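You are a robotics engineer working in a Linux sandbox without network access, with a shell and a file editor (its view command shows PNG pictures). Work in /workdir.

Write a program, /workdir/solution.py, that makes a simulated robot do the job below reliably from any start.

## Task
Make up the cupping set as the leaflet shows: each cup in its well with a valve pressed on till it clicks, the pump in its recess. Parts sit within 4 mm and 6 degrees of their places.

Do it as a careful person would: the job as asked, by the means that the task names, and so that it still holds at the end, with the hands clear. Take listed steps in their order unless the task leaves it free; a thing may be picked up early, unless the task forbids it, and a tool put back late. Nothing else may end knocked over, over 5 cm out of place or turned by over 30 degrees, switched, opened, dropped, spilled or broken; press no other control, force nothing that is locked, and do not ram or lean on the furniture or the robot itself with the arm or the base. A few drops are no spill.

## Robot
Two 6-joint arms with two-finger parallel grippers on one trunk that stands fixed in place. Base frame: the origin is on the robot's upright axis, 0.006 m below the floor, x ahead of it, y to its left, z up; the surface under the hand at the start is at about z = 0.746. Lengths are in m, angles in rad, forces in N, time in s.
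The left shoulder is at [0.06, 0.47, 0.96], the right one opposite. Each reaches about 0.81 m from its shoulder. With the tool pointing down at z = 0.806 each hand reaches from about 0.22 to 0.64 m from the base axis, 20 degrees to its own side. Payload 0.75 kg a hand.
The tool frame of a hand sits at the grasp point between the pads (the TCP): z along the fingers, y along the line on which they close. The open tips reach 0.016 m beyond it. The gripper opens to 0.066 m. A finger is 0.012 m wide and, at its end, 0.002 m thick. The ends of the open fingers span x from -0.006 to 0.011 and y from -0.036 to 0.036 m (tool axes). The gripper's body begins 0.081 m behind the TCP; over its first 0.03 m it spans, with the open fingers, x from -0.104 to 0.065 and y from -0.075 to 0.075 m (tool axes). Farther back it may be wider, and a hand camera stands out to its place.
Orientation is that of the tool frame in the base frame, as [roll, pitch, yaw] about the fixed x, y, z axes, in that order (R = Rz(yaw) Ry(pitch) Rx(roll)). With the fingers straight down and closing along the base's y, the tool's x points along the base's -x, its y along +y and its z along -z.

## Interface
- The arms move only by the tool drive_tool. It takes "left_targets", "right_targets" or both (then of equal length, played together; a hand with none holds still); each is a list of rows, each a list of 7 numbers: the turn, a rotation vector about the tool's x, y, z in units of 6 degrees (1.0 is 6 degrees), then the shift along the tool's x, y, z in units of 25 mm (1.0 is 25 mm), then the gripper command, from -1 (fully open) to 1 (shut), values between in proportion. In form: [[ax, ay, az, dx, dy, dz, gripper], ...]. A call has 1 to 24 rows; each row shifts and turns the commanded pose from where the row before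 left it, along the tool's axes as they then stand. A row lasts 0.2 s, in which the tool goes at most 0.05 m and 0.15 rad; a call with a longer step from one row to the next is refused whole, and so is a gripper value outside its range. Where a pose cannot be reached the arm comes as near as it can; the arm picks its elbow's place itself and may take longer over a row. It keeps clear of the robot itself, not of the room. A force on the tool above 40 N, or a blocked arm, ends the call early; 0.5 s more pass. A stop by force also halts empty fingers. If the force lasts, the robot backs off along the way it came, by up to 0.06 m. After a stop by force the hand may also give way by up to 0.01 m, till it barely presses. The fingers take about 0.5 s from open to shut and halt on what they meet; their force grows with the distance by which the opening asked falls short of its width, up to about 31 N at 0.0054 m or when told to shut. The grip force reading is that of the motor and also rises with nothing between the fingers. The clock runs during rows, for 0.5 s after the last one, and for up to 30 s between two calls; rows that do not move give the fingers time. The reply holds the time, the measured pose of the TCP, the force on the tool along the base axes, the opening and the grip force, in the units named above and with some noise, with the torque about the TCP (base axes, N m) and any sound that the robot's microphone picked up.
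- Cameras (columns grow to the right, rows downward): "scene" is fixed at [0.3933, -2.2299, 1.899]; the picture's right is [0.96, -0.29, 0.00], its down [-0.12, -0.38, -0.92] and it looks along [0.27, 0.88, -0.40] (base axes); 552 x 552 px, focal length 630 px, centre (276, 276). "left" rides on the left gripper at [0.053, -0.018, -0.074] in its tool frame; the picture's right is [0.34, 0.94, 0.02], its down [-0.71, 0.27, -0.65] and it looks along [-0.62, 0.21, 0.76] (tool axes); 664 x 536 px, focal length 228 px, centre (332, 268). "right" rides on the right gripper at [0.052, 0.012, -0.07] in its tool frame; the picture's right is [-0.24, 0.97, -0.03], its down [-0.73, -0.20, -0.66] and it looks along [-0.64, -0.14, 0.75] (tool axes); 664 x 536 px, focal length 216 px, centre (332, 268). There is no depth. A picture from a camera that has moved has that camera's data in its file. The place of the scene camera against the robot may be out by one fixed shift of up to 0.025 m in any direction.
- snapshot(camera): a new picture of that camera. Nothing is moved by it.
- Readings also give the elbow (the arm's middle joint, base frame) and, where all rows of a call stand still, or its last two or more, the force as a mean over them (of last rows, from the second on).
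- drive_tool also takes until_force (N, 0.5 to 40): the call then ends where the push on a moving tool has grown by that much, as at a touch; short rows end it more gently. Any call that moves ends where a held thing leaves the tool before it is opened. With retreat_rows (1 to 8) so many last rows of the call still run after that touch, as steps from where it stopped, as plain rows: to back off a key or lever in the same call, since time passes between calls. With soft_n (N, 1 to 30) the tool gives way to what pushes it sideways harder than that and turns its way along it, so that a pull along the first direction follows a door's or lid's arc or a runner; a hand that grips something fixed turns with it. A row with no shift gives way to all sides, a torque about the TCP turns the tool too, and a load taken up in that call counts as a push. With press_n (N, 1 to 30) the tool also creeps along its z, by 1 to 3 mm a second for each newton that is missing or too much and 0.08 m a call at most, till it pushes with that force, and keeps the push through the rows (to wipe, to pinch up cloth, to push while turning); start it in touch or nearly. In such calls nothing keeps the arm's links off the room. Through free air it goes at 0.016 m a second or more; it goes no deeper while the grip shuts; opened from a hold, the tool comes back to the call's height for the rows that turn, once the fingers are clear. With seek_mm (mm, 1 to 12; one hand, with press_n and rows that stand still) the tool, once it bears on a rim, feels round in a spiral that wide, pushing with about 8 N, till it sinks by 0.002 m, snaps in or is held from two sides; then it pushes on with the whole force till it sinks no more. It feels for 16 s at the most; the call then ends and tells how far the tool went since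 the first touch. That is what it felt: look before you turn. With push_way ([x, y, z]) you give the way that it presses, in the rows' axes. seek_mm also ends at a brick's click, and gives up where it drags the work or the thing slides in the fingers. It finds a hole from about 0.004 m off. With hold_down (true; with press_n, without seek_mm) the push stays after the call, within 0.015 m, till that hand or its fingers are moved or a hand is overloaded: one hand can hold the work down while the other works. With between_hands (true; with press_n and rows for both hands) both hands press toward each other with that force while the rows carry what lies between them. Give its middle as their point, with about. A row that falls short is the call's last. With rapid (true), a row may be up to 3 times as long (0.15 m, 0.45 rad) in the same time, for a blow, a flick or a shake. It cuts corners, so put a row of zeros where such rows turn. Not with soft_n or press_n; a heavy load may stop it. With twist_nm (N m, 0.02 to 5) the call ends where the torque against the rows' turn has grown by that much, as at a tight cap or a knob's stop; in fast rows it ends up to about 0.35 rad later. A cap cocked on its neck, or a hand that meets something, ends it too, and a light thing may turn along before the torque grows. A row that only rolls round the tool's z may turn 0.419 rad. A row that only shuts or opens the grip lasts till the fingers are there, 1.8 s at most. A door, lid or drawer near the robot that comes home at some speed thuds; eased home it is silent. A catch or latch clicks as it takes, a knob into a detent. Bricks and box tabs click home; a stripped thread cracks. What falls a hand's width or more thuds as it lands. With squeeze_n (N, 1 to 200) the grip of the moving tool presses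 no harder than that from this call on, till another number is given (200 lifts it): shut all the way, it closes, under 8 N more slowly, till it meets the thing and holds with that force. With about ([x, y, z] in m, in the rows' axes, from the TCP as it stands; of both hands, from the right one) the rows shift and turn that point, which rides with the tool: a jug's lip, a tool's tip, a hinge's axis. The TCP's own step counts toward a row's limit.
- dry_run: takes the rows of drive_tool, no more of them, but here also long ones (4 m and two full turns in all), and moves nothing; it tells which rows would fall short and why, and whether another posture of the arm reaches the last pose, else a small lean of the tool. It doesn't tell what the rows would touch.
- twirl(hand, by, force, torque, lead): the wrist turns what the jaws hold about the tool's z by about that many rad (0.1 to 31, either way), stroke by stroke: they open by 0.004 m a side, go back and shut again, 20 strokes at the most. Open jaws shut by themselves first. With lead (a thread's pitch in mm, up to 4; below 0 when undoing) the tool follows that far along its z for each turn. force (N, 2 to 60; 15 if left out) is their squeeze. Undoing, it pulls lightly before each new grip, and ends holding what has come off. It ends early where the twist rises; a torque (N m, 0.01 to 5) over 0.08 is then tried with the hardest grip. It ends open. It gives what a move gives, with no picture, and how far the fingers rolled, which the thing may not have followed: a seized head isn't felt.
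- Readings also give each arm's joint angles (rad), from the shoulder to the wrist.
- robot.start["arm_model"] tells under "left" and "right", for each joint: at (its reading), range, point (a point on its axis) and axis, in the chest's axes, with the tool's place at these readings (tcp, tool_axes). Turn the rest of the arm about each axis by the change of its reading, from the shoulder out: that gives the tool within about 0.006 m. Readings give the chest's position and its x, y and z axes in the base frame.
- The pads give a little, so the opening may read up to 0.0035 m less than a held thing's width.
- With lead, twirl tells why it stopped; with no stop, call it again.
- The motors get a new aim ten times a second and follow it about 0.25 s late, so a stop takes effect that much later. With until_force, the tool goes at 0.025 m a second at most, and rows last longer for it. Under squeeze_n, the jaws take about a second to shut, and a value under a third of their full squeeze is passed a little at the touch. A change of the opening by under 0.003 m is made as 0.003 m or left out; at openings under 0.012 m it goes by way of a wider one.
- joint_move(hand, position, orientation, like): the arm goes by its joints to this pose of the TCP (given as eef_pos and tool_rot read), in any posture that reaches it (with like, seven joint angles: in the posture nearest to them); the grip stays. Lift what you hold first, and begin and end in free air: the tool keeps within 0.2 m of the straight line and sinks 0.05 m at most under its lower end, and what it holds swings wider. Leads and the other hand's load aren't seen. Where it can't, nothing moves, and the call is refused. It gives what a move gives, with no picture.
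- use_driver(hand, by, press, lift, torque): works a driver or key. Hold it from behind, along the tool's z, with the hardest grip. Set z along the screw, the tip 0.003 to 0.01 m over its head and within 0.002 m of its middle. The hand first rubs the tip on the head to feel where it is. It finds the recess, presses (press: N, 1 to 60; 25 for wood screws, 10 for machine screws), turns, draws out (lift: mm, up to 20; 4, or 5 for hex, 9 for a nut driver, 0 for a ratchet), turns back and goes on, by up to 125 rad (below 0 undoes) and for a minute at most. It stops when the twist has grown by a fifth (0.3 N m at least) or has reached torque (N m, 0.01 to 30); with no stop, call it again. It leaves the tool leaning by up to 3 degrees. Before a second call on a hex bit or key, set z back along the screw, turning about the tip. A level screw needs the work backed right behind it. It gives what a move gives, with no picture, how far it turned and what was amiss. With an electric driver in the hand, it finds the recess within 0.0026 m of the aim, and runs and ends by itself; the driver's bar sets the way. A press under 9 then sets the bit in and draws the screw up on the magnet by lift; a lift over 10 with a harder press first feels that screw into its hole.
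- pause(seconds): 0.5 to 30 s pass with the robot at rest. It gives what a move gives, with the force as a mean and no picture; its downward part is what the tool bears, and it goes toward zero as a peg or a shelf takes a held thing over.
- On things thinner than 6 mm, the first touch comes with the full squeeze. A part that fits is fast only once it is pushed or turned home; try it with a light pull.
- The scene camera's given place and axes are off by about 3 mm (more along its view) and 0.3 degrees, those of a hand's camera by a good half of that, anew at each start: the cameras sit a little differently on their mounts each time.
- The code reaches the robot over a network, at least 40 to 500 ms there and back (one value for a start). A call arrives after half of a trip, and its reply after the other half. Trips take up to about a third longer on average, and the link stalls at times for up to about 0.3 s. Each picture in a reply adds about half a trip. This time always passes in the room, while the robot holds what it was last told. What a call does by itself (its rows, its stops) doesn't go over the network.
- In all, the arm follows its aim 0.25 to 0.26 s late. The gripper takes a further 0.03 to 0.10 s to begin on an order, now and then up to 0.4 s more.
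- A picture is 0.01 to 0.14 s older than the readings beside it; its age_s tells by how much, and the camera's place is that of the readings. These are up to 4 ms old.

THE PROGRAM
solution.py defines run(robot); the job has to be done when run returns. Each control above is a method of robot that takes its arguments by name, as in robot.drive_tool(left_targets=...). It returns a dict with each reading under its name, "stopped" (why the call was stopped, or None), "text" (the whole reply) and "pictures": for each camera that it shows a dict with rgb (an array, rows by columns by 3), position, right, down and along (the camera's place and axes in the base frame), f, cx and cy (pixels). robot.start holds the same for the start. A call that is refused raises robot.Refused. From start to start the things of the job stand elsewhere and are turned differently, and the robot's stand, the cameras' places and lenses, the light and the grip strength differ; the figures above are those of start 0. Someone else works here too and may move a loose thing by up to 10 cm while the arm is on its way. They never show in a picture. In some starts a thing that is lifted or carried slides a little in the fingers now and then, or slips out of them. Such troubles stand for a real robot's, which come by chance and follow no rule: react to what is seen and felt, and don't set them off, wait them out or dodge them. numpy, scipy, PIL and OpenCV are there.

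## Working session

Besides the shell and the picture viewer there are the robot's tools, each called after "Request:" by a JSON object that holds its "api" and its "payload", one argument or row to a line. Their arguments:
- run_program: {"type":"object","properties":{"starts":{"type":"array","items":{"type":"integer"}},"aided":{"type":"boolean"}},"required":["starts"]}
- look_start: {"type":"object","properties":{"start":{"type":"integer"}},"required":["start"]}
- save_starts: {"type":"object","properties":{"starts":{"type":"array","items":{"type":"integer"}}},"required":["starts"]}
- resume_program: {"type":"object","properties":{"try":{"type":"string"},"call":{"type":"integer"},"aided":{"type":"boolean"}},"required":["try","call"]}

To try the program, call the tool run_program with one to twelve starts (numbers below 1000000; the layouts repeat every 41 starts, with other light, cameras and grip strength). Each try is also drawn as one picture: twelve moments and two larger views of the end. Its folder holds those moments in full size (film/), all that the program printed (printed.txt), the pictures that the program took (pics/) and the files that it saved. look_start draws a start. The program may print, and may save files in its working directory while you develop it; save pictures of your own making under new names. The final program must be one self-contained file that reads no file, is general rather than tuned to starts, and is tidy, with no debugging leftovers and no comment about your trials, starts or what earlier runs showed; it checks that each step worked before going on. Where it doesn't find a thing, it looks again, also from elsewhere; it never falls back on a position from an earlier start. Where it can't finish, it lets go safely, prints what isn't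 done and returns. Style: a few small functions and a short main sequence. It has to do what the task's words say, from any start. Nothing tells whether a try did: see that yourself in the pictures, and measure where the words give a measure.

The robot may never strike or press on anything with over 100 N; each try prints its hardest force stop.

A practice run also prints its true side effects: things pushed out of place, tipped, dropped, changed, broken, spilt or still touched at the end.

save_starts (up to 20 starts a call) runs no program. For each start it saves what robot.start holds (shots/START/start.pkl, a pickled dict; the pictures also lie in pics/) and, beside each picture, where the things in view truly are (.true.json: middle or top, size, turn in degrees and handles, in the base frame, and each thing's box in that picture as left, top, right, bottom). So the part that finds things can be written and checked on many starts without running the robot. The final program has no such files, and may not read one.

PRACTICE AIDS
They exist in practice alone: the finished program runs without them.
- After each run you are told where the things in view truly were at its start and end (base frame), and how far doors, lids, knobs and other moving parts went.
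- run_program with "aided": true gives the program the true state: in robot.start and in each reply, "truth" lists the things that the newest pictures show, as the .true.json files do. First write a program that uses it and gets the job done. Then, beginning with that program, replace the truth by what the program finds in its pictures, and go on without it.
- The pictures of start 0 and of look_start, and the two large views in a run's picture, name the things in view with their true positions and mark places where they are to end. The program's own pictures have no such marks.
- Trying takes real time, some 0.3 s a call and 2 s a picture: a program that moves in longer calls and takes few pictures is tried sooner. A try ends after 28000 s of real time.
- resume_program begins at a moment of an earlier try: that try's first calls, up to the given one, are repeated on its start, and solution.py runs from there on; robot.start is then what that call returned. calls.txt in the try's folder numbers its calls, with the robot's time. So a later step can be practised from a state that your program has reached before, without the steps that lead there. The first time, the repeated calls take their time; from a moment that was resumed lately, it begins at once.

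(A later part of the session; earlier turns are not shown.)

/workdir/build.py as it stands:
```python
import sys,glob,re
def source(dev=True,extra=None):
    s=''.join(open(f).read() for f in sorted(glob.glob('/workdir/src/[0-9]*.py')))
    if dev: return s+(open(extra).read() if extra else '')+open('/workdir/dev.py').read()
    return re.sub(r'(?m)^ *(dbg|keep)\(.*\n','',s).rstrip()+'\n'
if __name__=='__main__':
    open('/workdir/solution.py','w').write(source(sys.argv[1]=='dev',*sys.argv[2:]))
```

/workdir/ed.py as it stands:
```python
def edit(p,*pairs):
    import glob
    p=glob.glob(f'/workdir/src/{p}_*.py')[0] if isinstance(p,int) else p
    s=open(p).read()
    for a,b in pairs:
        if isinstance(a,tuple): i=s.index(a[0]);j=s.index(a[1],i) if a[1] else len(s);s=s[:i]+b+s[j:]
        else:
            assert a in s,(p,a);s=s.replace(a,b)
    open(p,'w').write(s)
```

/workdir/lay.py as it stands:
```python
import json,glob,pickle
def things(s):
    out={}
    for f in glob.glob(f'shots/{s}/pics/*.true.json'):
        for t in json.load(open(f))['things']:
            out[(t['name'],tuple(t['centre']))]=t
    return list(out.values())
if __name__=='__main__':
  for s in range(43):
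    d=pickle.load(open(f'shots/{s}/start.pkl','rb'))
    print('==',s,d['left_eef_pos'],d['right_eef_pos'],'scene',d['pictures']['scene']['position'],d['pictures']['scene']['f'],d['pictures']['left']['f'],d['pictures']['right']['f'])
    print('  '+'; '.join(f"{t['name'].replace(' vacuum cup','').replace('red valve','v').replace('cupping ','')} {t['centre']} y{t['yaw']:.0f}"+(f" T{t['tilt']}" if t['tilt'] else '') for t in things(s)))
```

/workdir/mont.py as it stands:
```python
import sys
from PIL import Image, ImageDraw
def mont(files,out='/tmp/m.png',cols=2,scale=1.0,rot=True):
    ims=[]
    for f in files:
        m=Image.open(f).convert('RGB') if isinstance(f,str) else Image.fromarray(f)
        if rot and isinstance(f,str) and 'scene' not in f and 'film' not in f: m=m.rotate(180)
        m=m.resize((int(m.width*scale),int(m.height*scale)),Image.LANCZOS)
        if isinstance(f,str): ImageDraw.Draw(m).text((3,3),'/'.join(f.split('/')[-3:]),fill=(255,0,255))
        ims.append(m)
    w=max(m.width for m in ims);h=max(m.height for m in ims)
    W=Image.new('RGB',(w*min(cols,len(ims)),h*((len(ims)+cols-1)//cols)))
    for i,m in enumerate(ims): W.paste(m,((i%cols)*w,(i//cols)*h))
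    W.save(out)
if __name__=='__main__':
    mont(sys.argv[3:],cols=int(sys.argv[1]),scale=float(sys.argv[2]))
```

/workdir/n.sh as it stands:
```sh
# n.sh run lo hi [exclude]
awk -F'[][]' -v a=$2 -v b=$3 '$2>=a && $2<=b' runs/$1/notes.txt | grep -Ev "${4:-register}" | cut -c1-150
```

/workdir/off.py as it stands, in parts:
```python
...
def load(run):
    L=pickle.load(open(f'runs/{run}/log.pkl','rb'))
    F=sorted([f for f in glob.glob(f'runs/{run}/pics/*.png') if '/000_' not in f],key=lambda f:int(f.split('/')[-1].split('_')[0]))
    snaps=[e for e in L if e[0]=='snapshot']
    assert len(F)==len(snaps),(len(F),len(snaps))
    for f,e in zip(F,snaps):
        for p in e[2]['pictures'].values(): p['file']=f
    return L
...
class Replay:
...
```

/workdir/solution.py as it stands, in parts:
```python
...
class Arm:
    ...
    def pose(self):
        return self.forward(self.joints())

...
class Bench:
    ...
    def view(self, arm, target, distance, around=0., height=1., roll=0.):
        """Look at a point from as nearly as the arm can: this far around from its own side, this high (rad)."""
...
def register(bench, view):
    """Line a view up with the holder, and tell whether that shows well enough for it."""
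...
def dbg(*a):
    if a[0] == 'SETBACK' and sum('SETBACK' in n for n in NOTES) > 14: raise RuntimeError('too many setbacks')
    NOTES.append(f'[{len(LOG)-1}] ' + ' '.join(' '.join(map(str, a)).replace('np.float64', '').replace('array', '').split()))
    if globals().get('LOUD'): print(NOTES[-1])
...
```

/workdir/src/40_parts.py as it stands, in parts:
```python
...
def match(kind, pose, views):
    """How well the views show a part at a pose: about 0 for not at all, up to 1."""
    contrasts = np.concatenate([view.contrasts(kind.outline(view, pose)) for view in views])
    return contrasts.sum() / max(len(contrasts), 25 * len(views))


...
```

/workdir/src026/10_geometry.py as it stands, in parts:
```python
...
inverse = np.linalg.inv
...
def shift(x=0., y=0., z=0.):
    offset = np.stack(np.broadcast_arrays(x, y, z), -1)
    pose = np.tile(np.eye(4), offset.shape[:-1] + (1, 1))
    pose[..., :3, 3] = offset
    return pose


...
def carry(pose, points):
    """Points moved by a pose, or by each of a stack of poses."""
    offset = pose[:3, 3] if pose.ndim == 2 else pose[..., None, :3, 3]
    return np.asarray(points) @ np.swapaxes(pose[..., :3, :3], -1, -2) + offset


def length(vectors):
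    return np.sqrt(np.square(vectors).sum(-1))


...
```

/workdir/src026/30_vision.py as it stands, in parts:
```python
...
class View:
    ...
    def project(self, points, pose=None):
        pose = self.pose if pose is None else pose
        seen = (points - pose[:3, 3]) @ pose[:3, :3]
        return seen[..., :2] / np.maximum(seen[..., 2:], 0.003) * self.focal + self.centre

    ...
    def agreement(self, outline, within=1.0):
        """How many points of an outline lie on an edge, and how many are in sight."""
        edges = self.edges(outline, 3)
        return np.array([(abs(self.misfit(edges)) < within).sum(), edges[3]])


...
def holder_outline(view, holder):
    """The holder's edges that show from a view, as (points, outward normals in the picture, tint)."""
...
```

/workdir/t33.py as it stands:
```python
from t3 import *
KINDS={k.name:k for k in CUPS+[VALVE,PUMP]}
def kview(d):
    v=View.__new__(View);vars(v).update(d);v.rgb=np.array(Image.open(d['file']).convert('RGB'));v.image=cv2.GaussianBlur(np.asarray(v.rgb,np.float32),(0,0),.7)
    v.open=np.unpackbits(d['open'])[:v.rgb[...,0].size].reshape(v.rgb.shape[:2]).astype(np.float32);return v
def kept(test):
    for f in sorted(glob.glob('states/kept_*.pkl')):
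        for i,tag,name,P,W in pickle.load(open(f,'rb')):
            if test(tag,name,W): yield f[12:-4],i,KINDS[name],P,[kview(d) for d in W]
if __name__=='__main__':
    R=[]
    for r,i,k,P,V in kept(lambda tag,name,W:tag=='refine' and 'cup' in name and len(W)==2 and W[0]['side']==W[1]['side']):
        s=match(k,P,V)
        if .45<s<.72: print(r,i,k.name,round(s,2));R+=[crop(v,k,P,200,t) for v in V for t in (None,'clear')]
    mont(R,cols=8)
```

```bash
cd /workdir && cat > t52.py <<'EOF'
import sys,pickle,numpy as np
np.set_printoptions(precision=0,suppress=True,linewidth=200,formatter={'float':lambda x:f'{x:4.0f}'})
M=pickle.load(open(f'states/moves_{sys.argv[1]}.pkl','rb'));J=[1,2,4]
for i,side,here,goal,c0,c1,res,lag,free,F,part in M:
    if int(sys.argv[2])<=i<=int(sys.argv[3]) and part: print(i,'want',(goal-here)[J]*1e3,'dcmd',(c1-c0)[J]*1e3,'miss',(res-goal)[J]*1e3,'q-c',(res-c1)[J]*1e3,'lag',lag[0,J]*1e3,lag[1,J]*1e3,int(free),F[2])
EOF
python3 t52.py 026_start215 600 652; echo; python3 t52.py 026_start212 664 720
```

```text
600 want [ -90  -17  104] dcmd [-125  -31  108] miss [  10    0   -6] q-c [  48   18   -8] lag [  38   17    5] [   0    5   -2] 1 -3.8
601 want [-226  414 -243] dcmd [-224  428 -256] miss [  -1   -5    1] q-c [  44   -0    7] lag [  45   17    5] [   0    5   -3] 1 -2.6
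602 want [  62 -174    3] dcmd [ 106 -192   13] miss [   3   -2    6] q-c [   3   15    3] lag [  45   17    6] [   0    2   -3] 1 0.7
603 want [ 444 -757  249] dcmd [ 446 -759  253] miss [   1    6   -1] q-c [   3   22   -3] lag [  45   17    6] [   1    2   -2] 1 0.6
608 want [  34    2  -41] dcmd [  35   22  -49] miss [   8   -2   12] q-c [  10    1   17] lag [  45   20    6] [   2    2   -2] 1 0.3
609 want [  -8    2  -12] dcmd [ -44    0   -7] miss [   7    8   -7] q-c [  52   10    5] lag [  45   20   12] [   8    2   -2] 1 -2.5
612 want [  -4   -1   -6] dcmd [  -2  -11  -11] miss [   3   -7   -7] q-c [  53   13    2] lag [  50   20   10] [   8    7   -2] 1 -2.9
613 want [  -3    7    7] dcmd [  -1   13   12] miss [  -1   10  -10] q-c [  50   17  -12] lag [  51   15    7] [   8    7   -2] 1 -2.5
614 want [   1  -10   10] dcmd [  43   -9    5] miss [   0    1    7] q-c [   8   16   -0] lag [  51   15    7] [   8   14   -7] 1 0.5
615 want [  -0   -1   -7] dcmd [   0    0  -14] miss [   0   -3    4] q-c [   8   12   11] lag [  51   16    7] [   8   14   -5] 1 -0.6
616 want [  13    5  -19] dcmd [  13    3  -16] miss [  -2   -9    3] q-c [   6    5   11] lag [  51   16    8] [   8   14   -5] 0 1.6
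617 want [ -10   -2   12] dcmd [ -55  -12   28] miss [  -1   12   -4] q-c [  50   28   -9] lag [  51   16    8] [   8   14   -5] 1 -2.6
620 want [   3  -11   12] dcmd [  45   -8    9] miss [  -3    6   -6] q-c [   5   31  -12] lag [  51   25    8] [   8   14   -6] 1 -0.5
621 want [  16   -4   -9] dcmd [  14   -1  -29] miss [  -6  -10   -8] q-c [   1   18    1] lag [  51   28    8] [   7   14   -7] 0 1.5
622 want [  -5   -1    5] dcmd [ -55    0   13] miss [   0    2   -4] q-c [  51   19  -11] lag [  51   28    8] [   7   14   -7] 1 -2.7
625 want [  -8   11   22] dcmd [  -8   15   19] miss [   3   -7    7] q-c [  53    7   -1] lag [  51   28    8] [   7   14   -8] 1 -3.3
628 want [  -1   14  -16] dcmd [   1   11  -25] miss [   0   -4   -3] q-c [  52    5    5] lag [  52   28    8] [   7   10   -6] 1 -2.3
629 want [  -0    4    3] dcmd [   0    2   14] miss [  -1    3    3] q-c [  50   11   -3] lag [  52   28    7] [   7    8   -6] 1 -3.9
630 want [  14   -1  -18] dcmd [  58  -18  -28] miss [ -11   -3   -3] q-c [  -5   25    4] lag [  52   28    7] [   7    9   -5] 0 1.7
631 want [  -2   -0    3] dcmd [ -59    0   12] miss [  -5    1   -4] q-c [  47   26   -9] lag [  52   28    7] [   7    9   -5] 1 -1.8
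634 want [   4   -5   28] dcmd [  44   -8   25] miss [  -1   -8    2] q-c [   6   20   -4] lag [  49   28    7] [   7    9   -6] 1 -0.3
635 want [   1    8   -2] dcmd [   0   19  -13] miss [  -1   -1   -5] q-c [   5    8    2] lag [  49   23    7] [   6    9   -6] 1 -0.6
638 want [  11  -12   10] dcmd [  10  -27   17] miss [  -4   -1    0] q-c [   2   22   -5] lag [  49   23    6] [   6    9   -6] 1 -0.6
639 want [   4    1   -0] dcmd [   2    0    0] miss [  -0   -7    5] q-c [   3   16   -0] lag [  49   23    6] [   4    9   -5] 1 0.6
640 want [   0    7   -5] dcmd [   0   14  -11] miss [  -1   15  -15] q-c [   2   24   -9] lag [  49   23    6] [   4    9   -5] 1 0.2
641 want [   1  -15   15] dcmd [   0  -14   11] miss [  -1    7   -5] q-c [   3   29  -10] lag [  49   23   -3] [   4   20   -5] 1 -0.1
642 want [  14   -4  -10] dcmd [  13   -2  -17] miss [  -8   -4    2] q-c [  -4   22   -1] lag [  49   26   -3] [   3   20   -7] 0 2.0
643 want [  -6   -1    8] dcmd [ -59   -6   13] miss [   1   -8    5] q-c [  50   18   -2] lag [  49   26   -3] [   3   20   -7] 1 -3.1
646 want [  -9   25   -4] dcmd [  -9   23   -3] miss [   6  -13    1] q-c [  55    7   -2] lag [  49   21   -3] [   3   20   -5] 1 -2.9
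647 want [  -6   13   -1] dcmd [  -4    9    0] miss [   0   -0    2] q-c [  53   10   -2] lag [  53   21   -3] [   3   11   -5] 1 -2.2
650 want [  -2   13  -15] dcmd [  -2   13  -14] miss [  -2    1    7] q-c [  51   11    4] lag [  53   21   -3] [   3   11   -5] 1 -2.3
651 want [  15    1  -22] dcmd [  62    0  -17] miss [  -3   -0    9] q-c [   0   12    9] lag [  52   21   -1] [   3   11   -5] 0 2.4
652 want [   6    1  -13] dcmd [   3    0   -4] miss [  -4   -1    7] q-c [  -0   12    7] lag [  52   21   -1] [   3   11   -5] 0 1.8

664 want [  24   33  -55] dcmd [  26   44  -52] miss [  -4   11   -5] q-c [  -2   28  -15] lag [  41   31  -10] [   3   17  -14] 1 -0.1
665 want [   4  -11    5] dcmd [   3  -13    4] miss [   4   -1    3] q-c [   4   30  -11] lag [  41   31  -11] [   0   25  -14] 1 -0.4
668 want [  12  -26   17] dcmd [  14  -26   19] miss [   1    2   -0] q-c [   4   32  -14] lag [  41   31  -11] [   2   25  -14] 1 -0.5
669 want [  -1   -2    0] dcmd [ -38   -0    0] miss [  -1   -1   -0] q-c [  40   31  -14] lag [  41   31  -11] [   3   25  -14] 1 -1.7
670 want [   1    1    0] dcmd [   0    0    0] miss [   2    1   -5] q-c [  42   32  -18] lag [  41   31  -11] [   3   25  -14] 1 -1.3
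671 want [  -2   -1    5] dcmd [   0    0    0] miss [   1   -0    2] q-c [  41   31  -12] lag [  41   31  -11] [   3   25  -14] 1 -1.9
672 want [  12    2  -16] dcmd [  51    8  -17] miss [  -6   -1    6] q-c [  -4   24   -6] lag [  41   31  -11] [   3   25  -13] 0 2.9
673 want [  10    1   -9] dcmd [   3    0   -3] miss [  -4  -10   10] q-c [  -2   15   -1] lag [  41   31  -11] [   3   25  -13] 0 5.3
674 want [ -12   -2   13] dcmd [ -54  -18   25] miss [  10  -12    3] q-c [  50   19  -11] lag [  41   31  -11] [   3   25  -13] 1 -3.1
677 want [ -33   80  -65] dcmd [ -30   74  -64] miss [   1   -8    6] q-c [  49   17   -5] lag [  48   22  -11] [   3   25  -12] 1 -2.8
678 want [  12   10  -20] dcmd [  59    7  -15] miss [  -6   -0    5] q-c [  -3   19   -5] lag [  48   22  -10] [   3   20  -12] 0 5.0
679 want [ -12   -1   13] dcmd [ -64   -4   20] miss [  -6    9   -6] q-c [  42   31  -19] lag [  48   22  -10] [   3   20  -12] 1 -2.3
682 want [  10   -5   -2] dcmd [  50   -2    0] miss [  -8   18    1] q-c [  -5   46  -20] lag [  45   28  -10] [   3   20  -14] 1 0.0
683 want [   8  -18   -1] dcmd [   6  -14    0] miss [   8  -14   16] q-c [   4   28   -5] lag [  45   42  -10] [  -3   20  -14] 1 0.4
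684 want [  -8   14  -16] dcmd [ -48   22  -11] miss [   5   -4    7] q-c [  49   15   -3] lag [  45   31  -10] [   2   20  -14] 1 -1.8
685 want [  -5    4   -7] dcmd [  -3    2   -3] miss [   2    0    4] q-c [  49   18   -3] lag [  47   31   -7] [   2   18  -14] 1 -3.0
686 want [  12    1  -18] dcmd [  59    0  -15] miss [  -8    5   -5] q-c [  -6   23  -11] lag [  48   31   -6] [   2   18  -14] 0 6.1
687 want [ -11   -1   11] dcmd [ -65   -9   14] miss [  -1  -10    3] q-c [  47   21  -11] lag [  48   31   -6] [   2   18  -14] 1 -2.1
690 want [  14  -11   12] dcmd [  59  -14   15] miss [  -1   11    1] q-c [   2   35  -12] lag [  48   24   -6] [   2   18  -13] 1 -0.8
691 want [   1  -11   -1] dcmd [   0   -8    0] miss [   3   -3   10] q-c [   5   29   -4] lag [  48   32   -6] [   2   18  -13] 1 -0.6
692 want [  -3    3  -10] dcmd [ -45   14   -7] miss [  -4    5   -0] q-c [  43   23   -6] lag [  48   31   -6] [   2   18  -13] 1 -3.0
693 want [  18   -4  -14] dcmd [  59  -12  -14] miss [  -6   -5   -6] q-c [  -4   27  -12] lag [  45   31   -6] [   2   20  -13] 0 4.2
694 want [  -5   -1    5] dcmd [ -54    0    6] miss [   6   -2   -2] q-c [  51   24  -15] lag [  45   31   -6] [   2   20  -13] 1 -2.5
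697 want [ -21   17   19] dcmd [ -19   21   18] miss [  -6   10  -10] q-c [  43   30  -23] lag [  49   31   -6] [   2   20  -14] 1 -2.3
700 want [   6    0   -0] dcmd [  47    0    0] miss [  -1   -3   12] q-c [   1   28  -12] lag [  45   31   -6] [   2   27  -18] 1 -0.6
701 want [   1    3  -12] dcmd [   0    4  -18] miss [   6   -2   -4] q-c [   8   25  -10] lag [  45   31   -6] [   2   27  -18] 1 -0.7
702 want [  -6    2    4] dcmd [ -43    0   12] miss [  -1    2    3] q-c [  44   28  -15] lag [  45   31   -7] [   6   27  -18] 1 -2.9
703 want [   1   -2   -3] dcmd [  39   -5  -11] miss [   0   -1   -8] q-c [   6   31  -15] lag [  45   31   -7] [   6   27  -18] 1 -0.5
704 want [  13    2   -6] dcmd [  13    6  -11] miss [  -0   -7    6] q-c [   6   20   -5] lag [  45   31  -10] [   6   27  -18] 0 -0.3
705 want [   4    7   -9] dcmd [   3    0   -3] miss [  -3   -9    8] q-c [   3   18   -3] lag [  45   31  -10] [   6   27  -18] 0 0.5
706 want [ -13   -2   13] dcmd [ -55  -15   28] miss [  -2   -2   -1] q-c [  43   30  -18] lag [  45   31  -10] [   6   27  -18] 1 -2.6
709 want [   5    1    2] dcmd [  42    4    2] miss [  -6    9    1] q-c [  -0   36  -17] lag [  44   31  -10] [   6   27  -18] 1 0.2
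710 want [   6   -9   -1] dcmd [   4   -4    0] miss [   1   -3   11] q-c [   2   27   -7] lag [  44   31  -10] [   2   28  -17] 1 -0.3
711 want [  -1    3  -11] dcmd [   0    3   -7] miss [   1   -3    8] q-c [   2   25   -3] lag [  44   30  -10] [   2   28  -17] 1 -0.5
712 want [  13    5  -22] dcmd [  13    2  -17] miss [  -4   -4   -2] q-c [  -2   23   -9] lag [  44   30   -7] [   2   27  -17] 0 1.8
713 want [ -11   -1   12] dcmd [ -57   -8   20] miss [   1    2    2] q-c [  46   32  -15] lag [  44   30   -7] [   2   27  -17] 1 -2.9
716 want [ -13   49  -53] dcmd [ -12   54  -61] miss [   6  -21   11] q-c [  51    6    4] lag [  45   31   -7] [   2   27  -17] 1 -2.6
717 want [  -6   21  -11] dcmd [  -4   17   -6] miss [  -2    2    1] q-c [  47   13   -1] lag [  49   31   -1] [   2   10  -17] 1 -2.1
718 want [  16   -2  -14] dcmd [  61  -20  -14] miss [  -5   -7   -5] q-c [  -3   24   -7] lag [  48   31   -1] [   2   11  -17] 0 2.3
719 want [  -4   -0    4] dcmd [ -56    0   15] miss [   1   -2   13] q-c [  49   21   -4] lag [  48   31   -1] [   2   11  -17] 1 -2.8
```

```bash
cd /workdir && cat > t53.py <<'EOF'
import glob,re,collections,numpy as np
R=collections.defaultdict(list)
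for r in sorted(glob.glob('runs/02[3456]_*/notes.txt')):
    kind=None;cur=collections.defaultdict(dict)
    for l in open(r):
        m=re.match(r'\[(\d+)\] PLAN the (\w+).* (left|right) ',l)
        if m: kind=m[2] if m[2] in('valve','pump') else 'cup';hand=m[3]
        m=re.match(r'\[(\d+)\] register (\w+) ([0-9.]+)',l)
        if m: d=cur[(int(m[1]),kind)];k=m[2]==hand;d[k]=max(d.get(k,0),float(m[3]))
    for (i,k),d in cur.items(): R[k].append((max(d.values()),d.get(True,0),d.get(False,0),r[5:-10],i))
for k,v in R.items():
    a=np.array([x[:3] for x in v]);print(k,len(v),[np.percentile(a[:,j],[0,1,5,25,50]).round(2).tolist() for j in range(3)]);print(sorted(v)[:6])
EOF
python3 t53.py; bash n.sh 026_start211 235 285 "register|route"
```

```text
cup 507 [[0.56, 0.71, 0.75, 0.8, 0.85], [0.46, 0.51, 0.62, 0.73, 0.79], [0.52, 0.66, 0.71, 0.79, 0.83]]
[(0.56, 0.56, 0.52, '025_start205', 96), (0.68, 0.66, 0.68, '024_start87', 189), (0.69, 0.59, 0.69, '024_start87', 200), (0.69, 0.69, 0.66, '023_start26', 206), (0.7, 0.65, 0.7, '025_start208', 188), (0.71, 0.56, 0.71, '023_start26', 195)]
valve 700 [[0.5, 0.56, 0.62, 0.7, 0.75], [0.08, 0.23, 0.45, 0.58, 0.64], [0.47, 0.54, 0.61, 0.68, 0.74]]
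[(0.5, 0.47, 0.5, '024_start146', 532), (0.5, 0.5, 0.47, '026_start214', 541), (0.5, 0.5, 0.47, '026_start214', 550), (0.51, 0.51, 0.47, '026_start214', 559), (0.54, 0.51, 0.54, '024_start146', 595), (0.54, 0.54, 0.47, '026_start214', 545)]
pump 177 [[0.44, 0.48, 0.53, 0.63, 0.69], [0.29, 0.33, 0.38, 0.44, 0.49], [0.44, 0.47, 0.52, 0.6, 0.66]]
[(0.44, 0.38, 0.44, '026_start214', 588), (0.45, 0.37, 0.45, '026_start214', 582), (0.49, 0.41, 0.49, '023_start26', 565), (0.5, 0.45, 0.5, '023_start11', 575), (0.5, 0.45, 0.5, '024_start146', 689), (0.5, 0.5, 0.48, '023_start14', 677)]
[242] held [(0.85), (0.75)] 0.8 0.81 [ 0.2 -0.4 1.3] [ 0.8 -1.3 -0. ] | true [9, 3, 0] T0
[246] held [(0.87), (0.9)] 0.88 0.88 [-0.4 0.6 0.2] [-0.2 0.2 -0. ] | true [8, 3, 0] T1
[250] above [ 2.1 1.2 16.1] [0.16, 0.99, 1.06, 0.66, 1.47, -2.2]
[251] sinks 3.6 0.7
[252] sinks 0.7 3.3
[252] lowered True [-0.8 -0.7 0.7] [-0.3 -1.8 3.3]
[257] refine small cup 0.81 0.81 [ 2.8 -9. 0.8] [-0.07, 0.15, 0.99] | true [10, 0, 1] T0
[257] CONFIRM the small cup [9.5 0.8]
[257] SETBACK the small cup is not in place
[270] refine small cup 0.74 0.71 [-2.5 8.5 -1.2] [-0.04, 0.0, 1.0] | true [9, 3, 0] T0
[270] CONFIRM the small cup [1.5 0.4]
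[276] refine slim cup 0.92 0.95 [ 0.2 -0.1 0.7] [-0.01, -0.01, 1.0] | true [5, 3, 0] T0
[276] CONFIRM the slim cup [566.6 0.3]
[276] PLAN the slim cup 0.54 left relay 0.032 tilts [21, 21] [489.7 241.9 775.8] [372.7 -85.3 768.1]
[279] refine slim cup 0.88 0.8 [-0.3 0.2 0.3] [-0.0, -0.01, 1.0] | true [5, 3, 0] T0
[283] at pick [ 0.9 -0.6 -0.5] [-1.4 0.1 -2.1]
[284] shut 0.0302 0.032 12.3
```

```bash
cd /workdir && cat > t54.py <<'EOF'
import sys,pickle
import off,numpy as np
for run_ in sys.argv[1:]:
    G={};exec(open(f'runs/{run_}/solution.py').read(),G)
    G['print']=lambda *a:None
    init=G['View'].__init__
    def ini(s,arm,p): init(s,arm,p);s.file=p['file']
    G['View'].__init__=ini
    bi=G['Bench'].__init__;B=[]
    def bini(s,r): bi(s,r);B.append(s)
    G['Bench'].__init__=bini
    al=G['align'];out=[]
    def align(v,holder,reaches,spread):
        if reaches[0]==6:
            b=B[0];parts=[(p.kind.name,holder@p.seat.pose) for p in b.parts if p.seat]+[(a.part.kind.name,a.pose()@a.hold) for a in b.arms if a.part]
            out.append((len(G['LOG'])-1,holder,parts,v.arm.part is not None,dict(file=v.file,pose=v.pose,open=np.packbits(v.open>0),focal=v.focal,centre=v.centre,side=v.arm.side,lowest=v.lowest)))
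        return al(v,holder,reaches,spread)
    G['align']=align
    try: G['run'](off.Replay(off.load(run_),5000))
    except off.End as e: pass
    pickle.dump(out,open(f'states/reg_{run_}.pkl','wb'));print(run_,len(out))
EOF
(timeout 570 python3 t54.py 026_start214 024_start146 023_start26 & timeout 570 python3 t54.py 024_start87 025_start205 025_start207; wait) 2>&1 | tail
```

```text
024_start87 104
025_start205 82
025_start207 94
```

```bash
cd /workdir && ls states | grep reg_; cat > t55.py <<'EOF'
from t33 import *
import sys
def reg(v,holder,thr=.45):
    rough=v.pose;best=(0,rough)
    for reaches in ((6,4,3,2),(18,12,8,5,3,2)):
        s=align(v,holder,reaches,(.001,.002));best=max(best,(s,v.pose),key=first);v.pose=rough
        if s>thr: break
    return best
R=[];rng=np.random.default_rng(1)
for f in sorted(glob.glob('states/reg_*.pkl'))[int(sys.argv[1])::2]:
    for i,H,parts,holds,d in pickle.load(open(f,'rb')):
        if len(parts)<6: continue
        v=kview(d);a=rng.uniform(0,6.28);r=rng.uniform(.025,.08);W=H@shift(r*np.cos(a),r*np.sin(a))
        p=parts[-1][1][:3,3]
        s0,P0=reg(v,H);w0,Q0=reg(v,W)
        for name,P in parts: cv2.fillConvexPoly(v.open,cv2.convexHull(v.project(carry(P,KINDS[name].skin)).astype(np.int32)),0)
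        s1,P1=reg(v,H);w1,Q1=reg(v,W);n=v.agreement(holder_outline(v,H))[1]
        c=lambda P:(carry(P@inverse(v.pose),p)-p)*1000
        wrong=lambda Q:length(carry(H@inverse(W)@Q@inverse(v.pose),p)-p)>.012
        R.append((f[11:-4],i,holds,parts[-1][0],s0,s1,w0*wrong(Q0),w1*wrong(Q1),n,length(c(P0)),length(c(P1)),length(c(P0)-c(P1))))
pickle.dump(R,open(f'/tmp/g{sys.argv[1]}.pkl','wb'))
EOF
(python3 t55.py 0 & python3 t55.py 1; wait); cat > t56.py <<'EOF'
import pickle,numpy as np
np.set_printoptions(precision=2,suppress=True,linewidth=200)
R=sum([pickle.load(open(f'/tmp/g{i}.pkl','rb')) for i in(0,1)],[])
for k in('valve','pump'):
  for h in(True,False):
    a=np.array([r[4:] for r in R if r[2]==h and r[3]==k]);print(k,'holding' if h else 'free',len(a),'(s0 s1 wrong0 wrong1 n corr0 corr1 diff)');print(np.percentile(a,[0,10,50,90,100],axis=0))
EOF
python3 t56.py
```

```text
reg_024_start146.pkl
reg_024_start87.pkl
reg_025_start205.pkl
reg_025_start207.pkl
reg_026_start214.pkl
valve holding 97 (s0 s1 wrong0 wrong1 n corr0 corr1 diff)
[[  0.08   0.01   0.     0.     1.     0.27   0.01   0.08]
 [  0.26   0.05   0.02   0.01   8.6    0.61   0.28   0.16]
 [  0.61   0.18   0.12   0.05  34.     1.22   0.97   0.48]
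 [  0.73   0.45   0.27   0.14  83.6    2.4    1.91   2.03]
 [  0.78   0.57   0.34   0.28 116.     3.47   3.48   2.67]]
valve free 147 (s0 s1 wrong0 wrong1 n corr0 corr1 diff)
[[  0.4    0.04   0.     0.     7.     0.29   0.18   0.03]
 [  0.54   0.14   0.06   0.02  28.4    0.65   0.65   0.1 ]
 [  0.69   0.54   0.14   0.11  99.     1.17   1.23   0.34]
 [  0.79   0.83   0.28   0.26 151.     1.78   1.98   0.96]
 [  0.91   0.94   0.45   0.63 204.     2.64   3.09   3.07]]
pump holding 18 (s0 s1 wrong0 wrong1 n corr0 corr1 diff)
[[ 0.37  0.13  0.05  0.01 27.    0.33  0.31  0.16]
 [ 0.38  0.17  0.07  0.02 32.7   0.74  0.76  0.28]
 [ 0.42  0.22  0.13  0.08 41.    1.53  1.47  0.49]
 [ 0.48  0.29  0.18  0.18 47.9   2.03  2.35  1.03]
 [ 0.48  0.32  0.23  0.2  52.    2.27  2.75  2.06]]
pump free 40 (s0 s1 wrong0 wrong1 n corr0 corr1 diff)
[[  0.44   0.5    0.06   0.03  88.     0.24   0.24   0.02]
 [  0.5    0.59   0.1    0.06  98.8    0.42   0.53   0.08]
 [  0.65   0.79   0.18   0.17 139.     1.11   1.17   0.23]
 [  0.71   0.91   0.26   0.44 177.1    2.43   3.33   0.73]
 [  0.73   0.97   0.39   0.51 264.     4.32   4.29   1.73]]
```

```bash
cd /workdir && cat > t57.py <<'EOF'
from t33 import *
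import sys,time
n=0;t=time.time()
for f in sorted(glob.glob('states/reg_*.pkl'))[int(sys.argv[1])::2]:
    for i,H,parts,holds,d in pickle.load(open(f,'rb')):
        if len(parts)<6: continue
        v=kview(d);rough=v.pose;T=[];p=parts[-1][1][:3,3];n+=1
        for reaches in ((6,4,3,2),(18,12,8,5,3,2)):
            v.pose=rough;s=align(v,H,reaches,(.001,.002));T.append((round(s,2),(carry(v.pose@inverse(rough),p)-p)*1000))
        if (max(T[0][0],T[1][0])>.33 and length(T[0][1]-T[1][1])>1.2 and T[1][0]>=T[0][0]) or (.3<T[0][0]<.45 and parts[-1][0]=='valve'): print(f[11:-4],i,holds,parts[-1][0],*T[0],*T[1])
print(n,time.time()-t)
EOF
(python3 t57.py 0 & python3 t57.py 1; wait)
```

```text
024_start87 326 False valve 0.4 [0.5 0.3 0.4] 0.39 [0.5 0.2 0.3]
024_start87 515 True valve 0.39 [ 1.5 -1.7 -0.1] 0.39 [ 1.5 -1.6 -0.1]
134 5.854885101318359
026_start214 653 False pump 0.2 [-1.3 -1.   1.4] 0.45 [-4.3  0.1  0.4]
168 7.335660696029663
```

```bash
cd /workdir && cat > e_.py <<'EOF'
from ed import edit
edit(70,(('def register(bench, view):','def line_up'),'''def register(bench, view):
    """Line a view up with the holder, and tell whether that shows well enough for it."""
    rough, view.lowest, options = view.pose, bench.holder[2, 3], []
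    for reaches in ((6, 4, 3, 2), (18, 12, 8, 5, 3, 2)):
        view.pose = rough
        options.append((align(view, bench.holder, reaches, (0.001, 0.002)), view.pose))
    _, view.pose = max(*options, (0.36, rough), key=first)
    dbg('register', view.arm.side, round(max(options, key=first)[0], 2), (view.pose @ inverse(rough) @ bench.holder - bench.holder)[:3, 3] * 1000)
    return view.pose is not rough


'''))
EOF
python3 e_.py && python3 build.py dev && cp -r src src027 && python3 -m py_compile solution.py
```

```text
(no output)
```

Request:
{"api": "run_program", "payload": {
  "starts": [87,218,221,222,225,226,228,229],
  "aided": true
}}

```text
start 87: the program ran to its end; ended at 1420 s after 637 calls; force stops 0; side effects: none; picture: runs/027_start87/film.png
truly, at the start (base frame, m): cupping holder middle [0.425, -0.058, 0.748], turned -101.0 degrees; broad vacuum cup middle [0.495, 0.201, 0.778], turned -101.0 degrees; large vacuum cup middle [0.428, 0.267, 0.778], turned -110.0 degrees; medium vacuum cup middle [0.472, 0.31, 0.778], turned 37.0 degrees; small vacuum cup middle [0.399, 0.188, 0.778], turned -110.0 degrees; slim vacuum cup middle [0.425, 0.334, 0.778], turned -111.0 degrees; hand pump middle [0.42, -0.382, 0.761], turned 95.0 degrees; red valve middle [0.408, -0.25, 0.745], turned 98.0 degrees; red valve middle [0.337, -0.451, 0.754], turned 14.0 degrees; red valve middle [0.292, -0.446, 0.754], turned -26.0 degrees; red valve middle [0.284, -0.393, 0.748], turned 108.0 degrees; red valve middle [0.293, -0.518, 0.745], turned -77.0 degrees; valve board middle [0.372, -0.379, 0.741], turned -102.0 degrees; vacuum cup board middle [0.47, 0.25, 0.741], turned -110.0 degrees; cupping set leaflet middle [0.694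, -0.14, 0.87], turned -91.0 degrees
truly, at the end (base frame, m): cupping holder middle [0.426, -0.057, 0.748], turned -101.0 degrees; broad vacuum cup middle [0.488, 0.046, 0.777], turned -116.0 degrees; large vacuum cup middle [0.475, -0.022, 0.777], turned -146.0 degrees; medium vacuum cup middle [0.463, -0.082, 0.777], turned 166.0 degrees; small vacuum cup middle [0.451, -0.14, 0.777], turned -160.0 degrees; slim vacuum cup middle [0.442, -0.189, 0.777], turned 179.0 degrees; hand pump middle [0.383, -0.049, 0.76], turned -100.0 degrees; red valve middle [0.442, -0.189, 0.811], turned 116.0 degrees; red valve middle [0.475, -0.022, 0.811], turned -151.0 degrees; red valve middle [0.451, -0.14, 0.811], turned -155.0 degrees; red valve middle [0.463, -0.082, 0.811], turned -178.0 degrees; red valve middle [0.488, 0.046, 0.811], turned 23.0 degrees; valve board middle [0.373, -0.378, 0.741], turned -103.0 degrees; vacuum cup board middle [0.47, 0.25, 0.741], turned -110.0 degrees
Setback: the small cup is not where it was expected.
The set is made up.
cpu 172 calls 638

start 218: the program ran to its end; ended at 1284 s after 608 calls; force stops 0; side effects: none; picture: runs/027_start218/film.png
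truly, at the start (base frame, m): cupping holder middle [0.52, 0.037, 0.748], turned -80.0 degrees; broad vacuum cup middle [0.476, 0.296, 0.778], turned 9.0 degrees; large vacuum cup middle [0.397, 0.331, 0.778], turned -80.0 degrees; medium vacuum cup middle [0.456, 0.424, 0.778], turned -1.0 degrees; small vacuum cup middle [0.412, 0.248, 0.778], turned -80.0 degrees; slim vacuum cup middle [0.474, 0.355, 0.778], turned -72.0 degrees; hand pump middle [0.593, -0.283, 0.761], turned -77.0 degrees; red valve middle [0.549, -0.434, 0.746], turned -165.0 degrees; red valve middle [0.596, -0.123, 0.746], turned 106.0 degrees; red valve middle [0.516, -0.292, 0.755], turned -28.0 degrees; red valve middle [0.543, -0.356, 0.755], turned 30.0 degrees; red valve middle [0.629, -0.418, 0.746], turned -14.0 degrees; valve board middle [0.566, -0.274, 0.742], turned -81.0 degrees; vacuum cup board middle [0.442, 0.337, 0.742], turned -80.0 degrees
truly, at the end (base frame, m): cupping holder middle [0.52, 0.037, 0.748], turned -80.0 degrees; broad vacuum cup middle [0.542, 0.157, 0.777], turned -3.0 degrees; large vacuum cup middle [0.552, 0.09, 0.777], turned -76.0 degrees; medium vacuum cup middle [0.561, 0.026, 0.777], turned 114.0 degrees; small vacuum cup middle [0.573, -0.032, 0.777], turned 108.0 degrees; slim vacuum cup middle [0.582, -0.081, 0.777], turned -126.0 degrees; hand pump middle [0.477, 0.03, 0.76], turned -80.0 degrees; red valve middle [0.573, -0.032, 0.812], turned -159.0 degrees; red valve middle [0.542, 0.157, 0.812], turned -113.0 degrees; red valve middle [0.561, 0.026, 0.812], turned -146.0 degrees; red valve middle [0.582, -0.081, 0.812], turned -130.0 degrees; red valve middle [0.552, 0.09, 0.812], turned 150.0 degrees; vacuum cup board middle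 [0.442, 0.337, 0.742], turned -80.0 degrees; valve board middle [0.566, -0.274, 0.742], turned -81.0 degrees
Setback: the pump is not where it was expected.
The set is made up.
cpu 153 calls 609

start 221: the program ran to its end; ended at 1440 s after 635 calls; force stops 0; side effects: none; picture: runs/027_start221/film.png
truly, at the start (base frame, m): cupping holder middle [0.523, -0.038, 0.755], turned -95.0 degrees; broad vacuum cup middle [0.605, 0.257, 0.785], turned -31.0 degrees; large vacuum cup middle [0.554, 0.359, 0.785], turned 127.0 degrees; medium vacuum cup middle [0.494, 0.297, 0.785], turned 109.0 degrees; small vacuum cup middle [0.605, 0.395, 0.785], turned 45.0 degrees; slim vacuum cup middle [0.494, 0.38, 0.785], turned 14.0 degrees; hand pump middle [0.461, -0.395, 0.768], turned -10.0 degrees; red valve middle [0.533, -0.349, 0.761], turned 20.0 degrees; red valve middle [0.327, -0.438, 0.752], turned 25.0 degrees; red valve middle [0.397, -0.346, 0.764], turned -151.0 degrees; red valve middle [0.42, -0.441, 0.761], turned -161.0 degrees; valve board middle [0.457, -0.349, 0.748], turned -96.0 degrees
truly, at the end (base frame, m): cupping holder middle [0.523, -0.038, 0.755], turned -95.0 degrees; broad vacuum cup middle [0.574, 0.074, 0.784], turned -46.0 degrees; large vacuum cup middle [0.568, 0.003, 0.784], turned -144.0 degrees; medium vacuum cup middle [0.563, -0.059, 0.784], turned 67.0 degrees; small vacuum cup middle [0.556, -0.115, 0.784], turned -20.0 degrees; slim vacuum cup middle [0.552, -0.168, 0.784], turned -49.0 degrees; hand pump middle [0.478, -0.035, 0.767], turned -95.0 degrees; red valve middle [0.552, -0.168, 0.818], turned 47.0 degrees; red valve middle [0.556, -0.115, 0.818], turned 50.0 degrees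; red valve middle [0.568, 0.003, 0.818], turned 23.0 degrees; red valve middle [0.574, 0.074, 0.818], turned 128.0 degrees; red valve middle [0.563, -0.059, 0.818], turned -148.0 degrees; valve board middle [0.457, -0.349, 0.748], turned -96.0 degrees; vacuum cup board middle [0.546, 0.304, 0.748], turned -90.0 degrees
Setback: the valve is not where it was expected.
The set is made up.
cpu 150 calls 636

start 222: the program ran to its end; ended at 1337 s after 596 calls; force stops 0; side effects: none; picture: runs/027_start222/film.png
truly, at the start (base frame, m): cupping holder middle [0.54, 0.013, 0.76], turned -82.0 degrees; broad vacuum cup middle [0.514, 0.284, 0.79], turned 132.0 degrees; large vacuum cup middle [0.415, 0.329, 0.79], turned -81.0 degrees; medium vacuum cup middle [0.488, 0.425, 0.79], turned 122.0 degrees; small vacuum cup middle [0.427, 0.246, 0.79], turned -81.0 degrees; slim vacuum cup middle [0.389, 0.413, 0.79], turned 16.0 degrees; hand pump middle [0.611, -0.265, 0.773], turned 119.0 degrees; red valve middle [0.505, -0.2, 0.769], turned 101.0 degrees; red valve middle [0.557, -0.381, 0.766], turned 76.0 degrees; red valve middle [0.575, -0.413, 0.76], turned 178.0 degrees; red valve middle [0.496, -0.369, 0.757], turned 179.0 degrees; red valve middle [0.531, -0.32, 0.766], turned -25.0 degrees; valve board middle [0.57, -0.285, 0.753], turned -79.0 degrees; vacuum cup board middle [0.459, 0.334, 0.753], turned -81.0 degrees
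truly, at the end (base frame, m): cupping holder middle [0.538, 0.013, 0.76], turned -82.0 degrees; broad vacuum cup middle [0.563, 0.131, 0.789], turned 120.0 degrees; large vacuum cup middle [0.573, 0.062, 0.789], turned 54.0 degrees; medium vacuum cup middle [0.581, 0.001, 0.789], turned -75.0 degrees; small vacuum cup middle [0.588, -0.057, 0.789], turned -120.0 degrees; slim vacuum cup middle [0.596, -0.107, 0.789], turned -47.0 degrees; hand pump middle [0.496, 0.006, 0.772], turned -82.0 degrees; red valve middle [0.581, 0.001, 0.823], turned -148.0 degrees; red valve middle [0.573, 0.062, 0.823], turned 125.0 degrees; red valve middle [0.596, -0.107, 0.823], turned 84.0 degrees; red valve middle [0.563, 0.131, 0.823], turned 162.0 degrees; red valve middle [0.588, -0.057, 0.823], turned -125.0 degrees; vacuum cup board middle [0.459, 0.334, 0.753], turned -81.0 degrees; valve board middle [0.57, -0.285, 0.753], turned -79.0 degrees
The set is made up.
cpu 157 calls 597

start 225: the program ran to its end; ended at 1491 s after 625 calls; force stops 0; side effects: none; picture: runs/027_start225/film.png
truly, at the start (base frame, m): cupping holder middle [0.384, 0.02, 0.756], turned -76.0 degrees; broad vacuum cup middle [0.359, 0.291, 0.786], turned 80.0 degrees; large vacuum cup middle [0.307, 0.359, 0.786], turned 7.0 degrees; medium vacuum cup middle [0.241, 0.394, 0.786], turned -122.0 degrees; small vacuum cup middle [0.264, 0.23, 0.786], turned -76.0 degrees; slim vacuum cup middle [0.195, 0.393, 0.786], turned 47.0 degrees; hand pump middle [0.487, -0.308, 0.769], turned 98.0 degrees; red valve middle [0.38, -0.226, 0.765], turned 106.0 degrees; red valve middle [0.368, -0.453, 0.754], turned -11.0 degrees; red valve middle [0.447, -0.404,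 0.763], turned -132.0 degrees; red valve middle [0.457, -0.185, 0.763], turned 108.0 degrees; red valve middle [0.408, -0.357, 0.763], turned -33.0 degrees; valve board middle [0.452, -0.305, 0.75], turned -74.0 degrees; vacuum cup board middle [0.287, 0.32, 0.75], turned -76.0 degrees; cupping set leaflet middle [0.634, 0.097, 0.878], turned -57.0 degrees
truly, at the end (base frame, m): cupping holder middle [0.384, 0.02, 0.756], turned -76.0 degrees; broad vacuum cup middle [0.396, 0.142, 0.785], turned -117.0 degrees; large vacuum cup middle [0.413, 0.074, 0.785], turned -17.0 degrees; medium vacuum cup middle [0.429, 0.012, 0.785], turned 115.0 degrees; small vacuum cup middle [0.442, -0.043, 0.785], turned 61.0 degrees; slim vacuum cup middle [0.454, -0.093, 0.785], turned 125.0 degrees; hand pump middle [0.342, 0.008, 0.768], turned -76.0 degrees; red valve middle [0.429, 0.012, 0.819], turned 100.0 degrees; red valve middle [0.413, 0.074, 0.819], turned 39.0 degrees; red valve middle [0.396, 0.142, 0.819], turned -137.0 degrees; red valve middle [0.454, -0.093, 0.819], turned -119.0 degrees; red valve middle [0.442, -0.043, 0.819], turned -131.0 degrees; vacuum cup board middle [0.287, 0.32, 0.75], turned -76.0 degrees; valve board middle [0.452, -0.305, 0.75], turned -74.0 degrees
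Setback: the broad cup slipped out of the fingers.
Setback: the broad cup is not where it was expected.
The set is made up.
cpu 161 calls 626

start 226: the program ran to its end; ended at 1467 s after 720 calls; force stops 0; side effects: none; picture: runs/027_start226/film.png
truly, at the start (base frame, m): cupping holder middle [0.429, 0.39, 0.746], turned -55.0 degrees; broad vacuum cup middle [0.296, 0.598, 0.776], turned 36.0 degrees; large vacuum cup middle [0.199, 0.607, 0.776], turned -51.0 degrees; medium vacuum cup middle [0.216, 0.694, 0.776], turned -73.0 degrees; small vacuum cup middle [0.252, 0.542, 0.776], turned -49.0 degrees; slim vacuum cup middle [0.151, 0.682, 0.776], turned 150.0 degrees; hand pump middle [0.603, 0.119, 0.759], turned -58.0 degrees; red valve middle [0.625, -0.084, 0.743], turned 151.0 degrees; red valve middle [0.558, 0.247, 0.743], turned 170.0 degrees; red valve middle [0.526, 0.227, 0.743], turned -159.0 degrees; red valve middle [0.583, 0.077, 0.752], turned -18.0 degrees; red valve middle [0.56, 0.01, 0.752], turned -71.0 degrees; vacuum cup board middle [0.232, 0.633, 0.739], turned -49.0 degrees
truly, at the end (base frame, m): cupping holder middle [0.428, 0.39, 0.746], turned -54.0 degrees; broad vacuum cup middle [0.394, 0.507, 0.775], turned 14.0 degrees; large vacuum cup middle [0.435, 0.45, 0.775], turned -46.0 degrees; medium vacuum cup middle [0.473, 0.398, 0.775], turned -137.0 degrees; small vacuum cup middle [0.507, 0.351, 0.775], turned -103.0 degrees; slim vacuum cup middle [0.536, 0.31, 0.775], turned 65.0 degrees; hand pump middle [0.394, 0.362, 0.758], turned -55.0 degrees; red valve middle [0.435, 0.45, 0.809], turned 22.0 degrees; red valve middle [0.394, 0.507, 0.809], turned 15.0 degrees; red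 valve middle [0.473, 0.398, 0.809], turned 155.0 degrees; red valve middle [0.536, 0.31, 0.809], turned 150.0 degrees; red valve middle [0.507, 0.351, 0.809], turned 122.0 degrees; vacuum cup board middle [0.232, 0.633, 0.739], turned -49.0 degrees
Setback: the valve on the large cup does not go in.
The set is made up.
cpu 188 calls 721

start 228: the program ran to its end; ended at 1983 s after 779 calls; force stops 0; side effects: none; picture: runs/027_start228/film.png
truly, at the start (base frame, m): cupping holder middle [0.371, 0.081, 0.759], turned -77.0 degrees; broad vacuum cup middle [0.319, 0.396, 0.789], turned 124.0 degrees; large vacuum cup middle [0.231, 0.356, 0.789], turned -76.0 degrees; medium vacuum cup middle [0.283, 0.468, 0.789], turned 57.0 degrees; small vacuum cup middle [0.251, 0.274, 0.789], turned -76.0 degrees; slim vacuum cup middle [0.192, 0.433, 0.789], turned -167.0 degrees; hand pump middle [0.511, -0.362, 0.772], turned 83.0 degrees; red valve middle [0.393, -0.308, 0.765], turned -20.0 degrees; red valve middle [0.389, -0.09, 0.757], turned 73.0 degrees; red valve middle [0.339, -0.301, 0.756], turned -151.0 degrees; red valve middle [0.35, -0.363, 0.756], turned 126.0 degrees; red valve middle [0.47, -0.209, 0.765], turned -35.0 degrees; valve board middle [0.422, -0.247, 0.753], turned -78.0 degrees; vacuum cup board middle [0.275, 0.365, 0.753], turned -76.0 degrees; cupping set leaflet middle [0.68, 0.178, 0.881], turned -77.0 degrees
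truly, at the end (base frame, m): cupping holder middle [0.371, 0.081, 0.759], turned -77.0 degrees; broad vacuum cup middle [0.385, 0.202, 0.788], turned 99.0 degrees; large vacuum cup middle [0.398, 0.133, 0.788], turned -93.0 degrees; medium vacuum cup middle [0.415, 0.072, 0.788], turned 45.0 degrees; small vacuum cup middle [0.427, 0.017, 0.788], turned -74.0 degrees; slim vacuum cup middle [0.438, -0.032, 0.788], turned 90.0 degrees; hand pump middle [0.328, 0.07, 0.771], turned -77.0 degrees; red valve middle [0.427, 0.017, 0.822], turned -137.0 degrees; red valve middle [0.385, 0.202, 0.822], turned -27.0 degrees; red valve middle [0.398, 0.133, 0.822], turned -174.0 degrees; red valve middle [0.438, -0.032, 0.822], turned -175.0 degrees; red valve middle [0.415, 0.072, 0.822], turned -127.0 degrees; vacuum cup board middle [0.275, 0.365, 0.753], turned -76.0 degrees; valve board middle [0.422, -0.247, 0.753], turned -78.0 degrees
Setback: what seemed the small cup is the medium cup.
Setback: no small cup is in sight.
Setback: the small cup is not where it was expected.
The set is made up.
cpu 373 calls 780

start 229: the program ran to its end; ended at 1284 s after 587 calls; force stops 0; side effects: none; picture: runs/027_start229/film.png
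truly, at the start (base frame, m): cupping holder middle [0.393, -0.114, 0.756], turned -96.0 degrees; broad vacuum cup middle [0.446, 0.152, 0.786], turned 105.0 degrees; large vacuum cup middle [0.362, 0.197, 0.786], turned -84.0 degrees; medium vacuum cup middle [0.452, 0.276, 0.786], turned -37.0 degrees; small vacuum cup middle [0.371, 0.114, 0.786], turned -84.0 degrees; slim vacuum cup middle [0.33, 0.259, 0.786], turned 29.0 degrees; hand pump middle [0.366, -0.395, 0.769], turned 69.0 degrees; red valve middle [0.301, -0.304, 0.765], turned 85.0 degrees; red valve middle [0.296, -0.352, 0.765], turned 85.0 degrees; red valve middle [0.315, -0.415, 0.762], turned 35.0 degrees; red valve middle [0.242, -0.467, 0.753], turned -127.0 degrees; red valve middle [0.341, -0.575, 0.753], turned 14.0 degrees; vacuum cup board middle [0.407, 0.2, 0.749], turned -84.0 degrees; valve board middle [0.339, -0.404, 0.749], turned -95.0 degrees; cupping set leaflet middle [0.642, -0.226, 0.878], turned -98.0 degrees
truly, at the end (base frame, m): cupping holder middle [0.394, -0.114, 0.756], turned -96.0 degrees; broad vacuum cup middle [0.446, -0.004, 0.785], turned 92.0 degrees; large vacuum cup middle [0.439, -0.072, 0.785], turned 32.0 degrees; medium vacuum cup middle [0.432, -0.136, 0.785], turned -113.0 degrees; small vacuum cup middle [0.427, -0.194, 0.785], turned 117.0 degrees; slim vacuum cup middle [0.421, -0.244, 0.785], turned -40.0 degrees; hand pump middle [0.351, -0.11, 0.768], turned -96.0 degrees; red valve middle [0.446, -0.004, 0.819], turned -19.0 degrees; red valve middle [0.439, -0.072, 0.819], turned 132.0 degrees; red valve middle [0.427, -0.194, 0.819], turned -135.0 degrees; red valve middle [0.421, -0.244, 0.819], turned -154.0 degrees; red valve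 middle [0.432, -0.136, 0.819], turned 22.0 degrees; valve board middle [0.339, -0.404, 0.749], turned -95.0 degrees; vacuum cup board middle [0.407, 0.2, 0.749], turned -84.0 degrees; cupping set leaflet middle [0.642, -0.226, 0.878], turned -98.0 degrees
The set is made up.
cpu 186 calls 588
```

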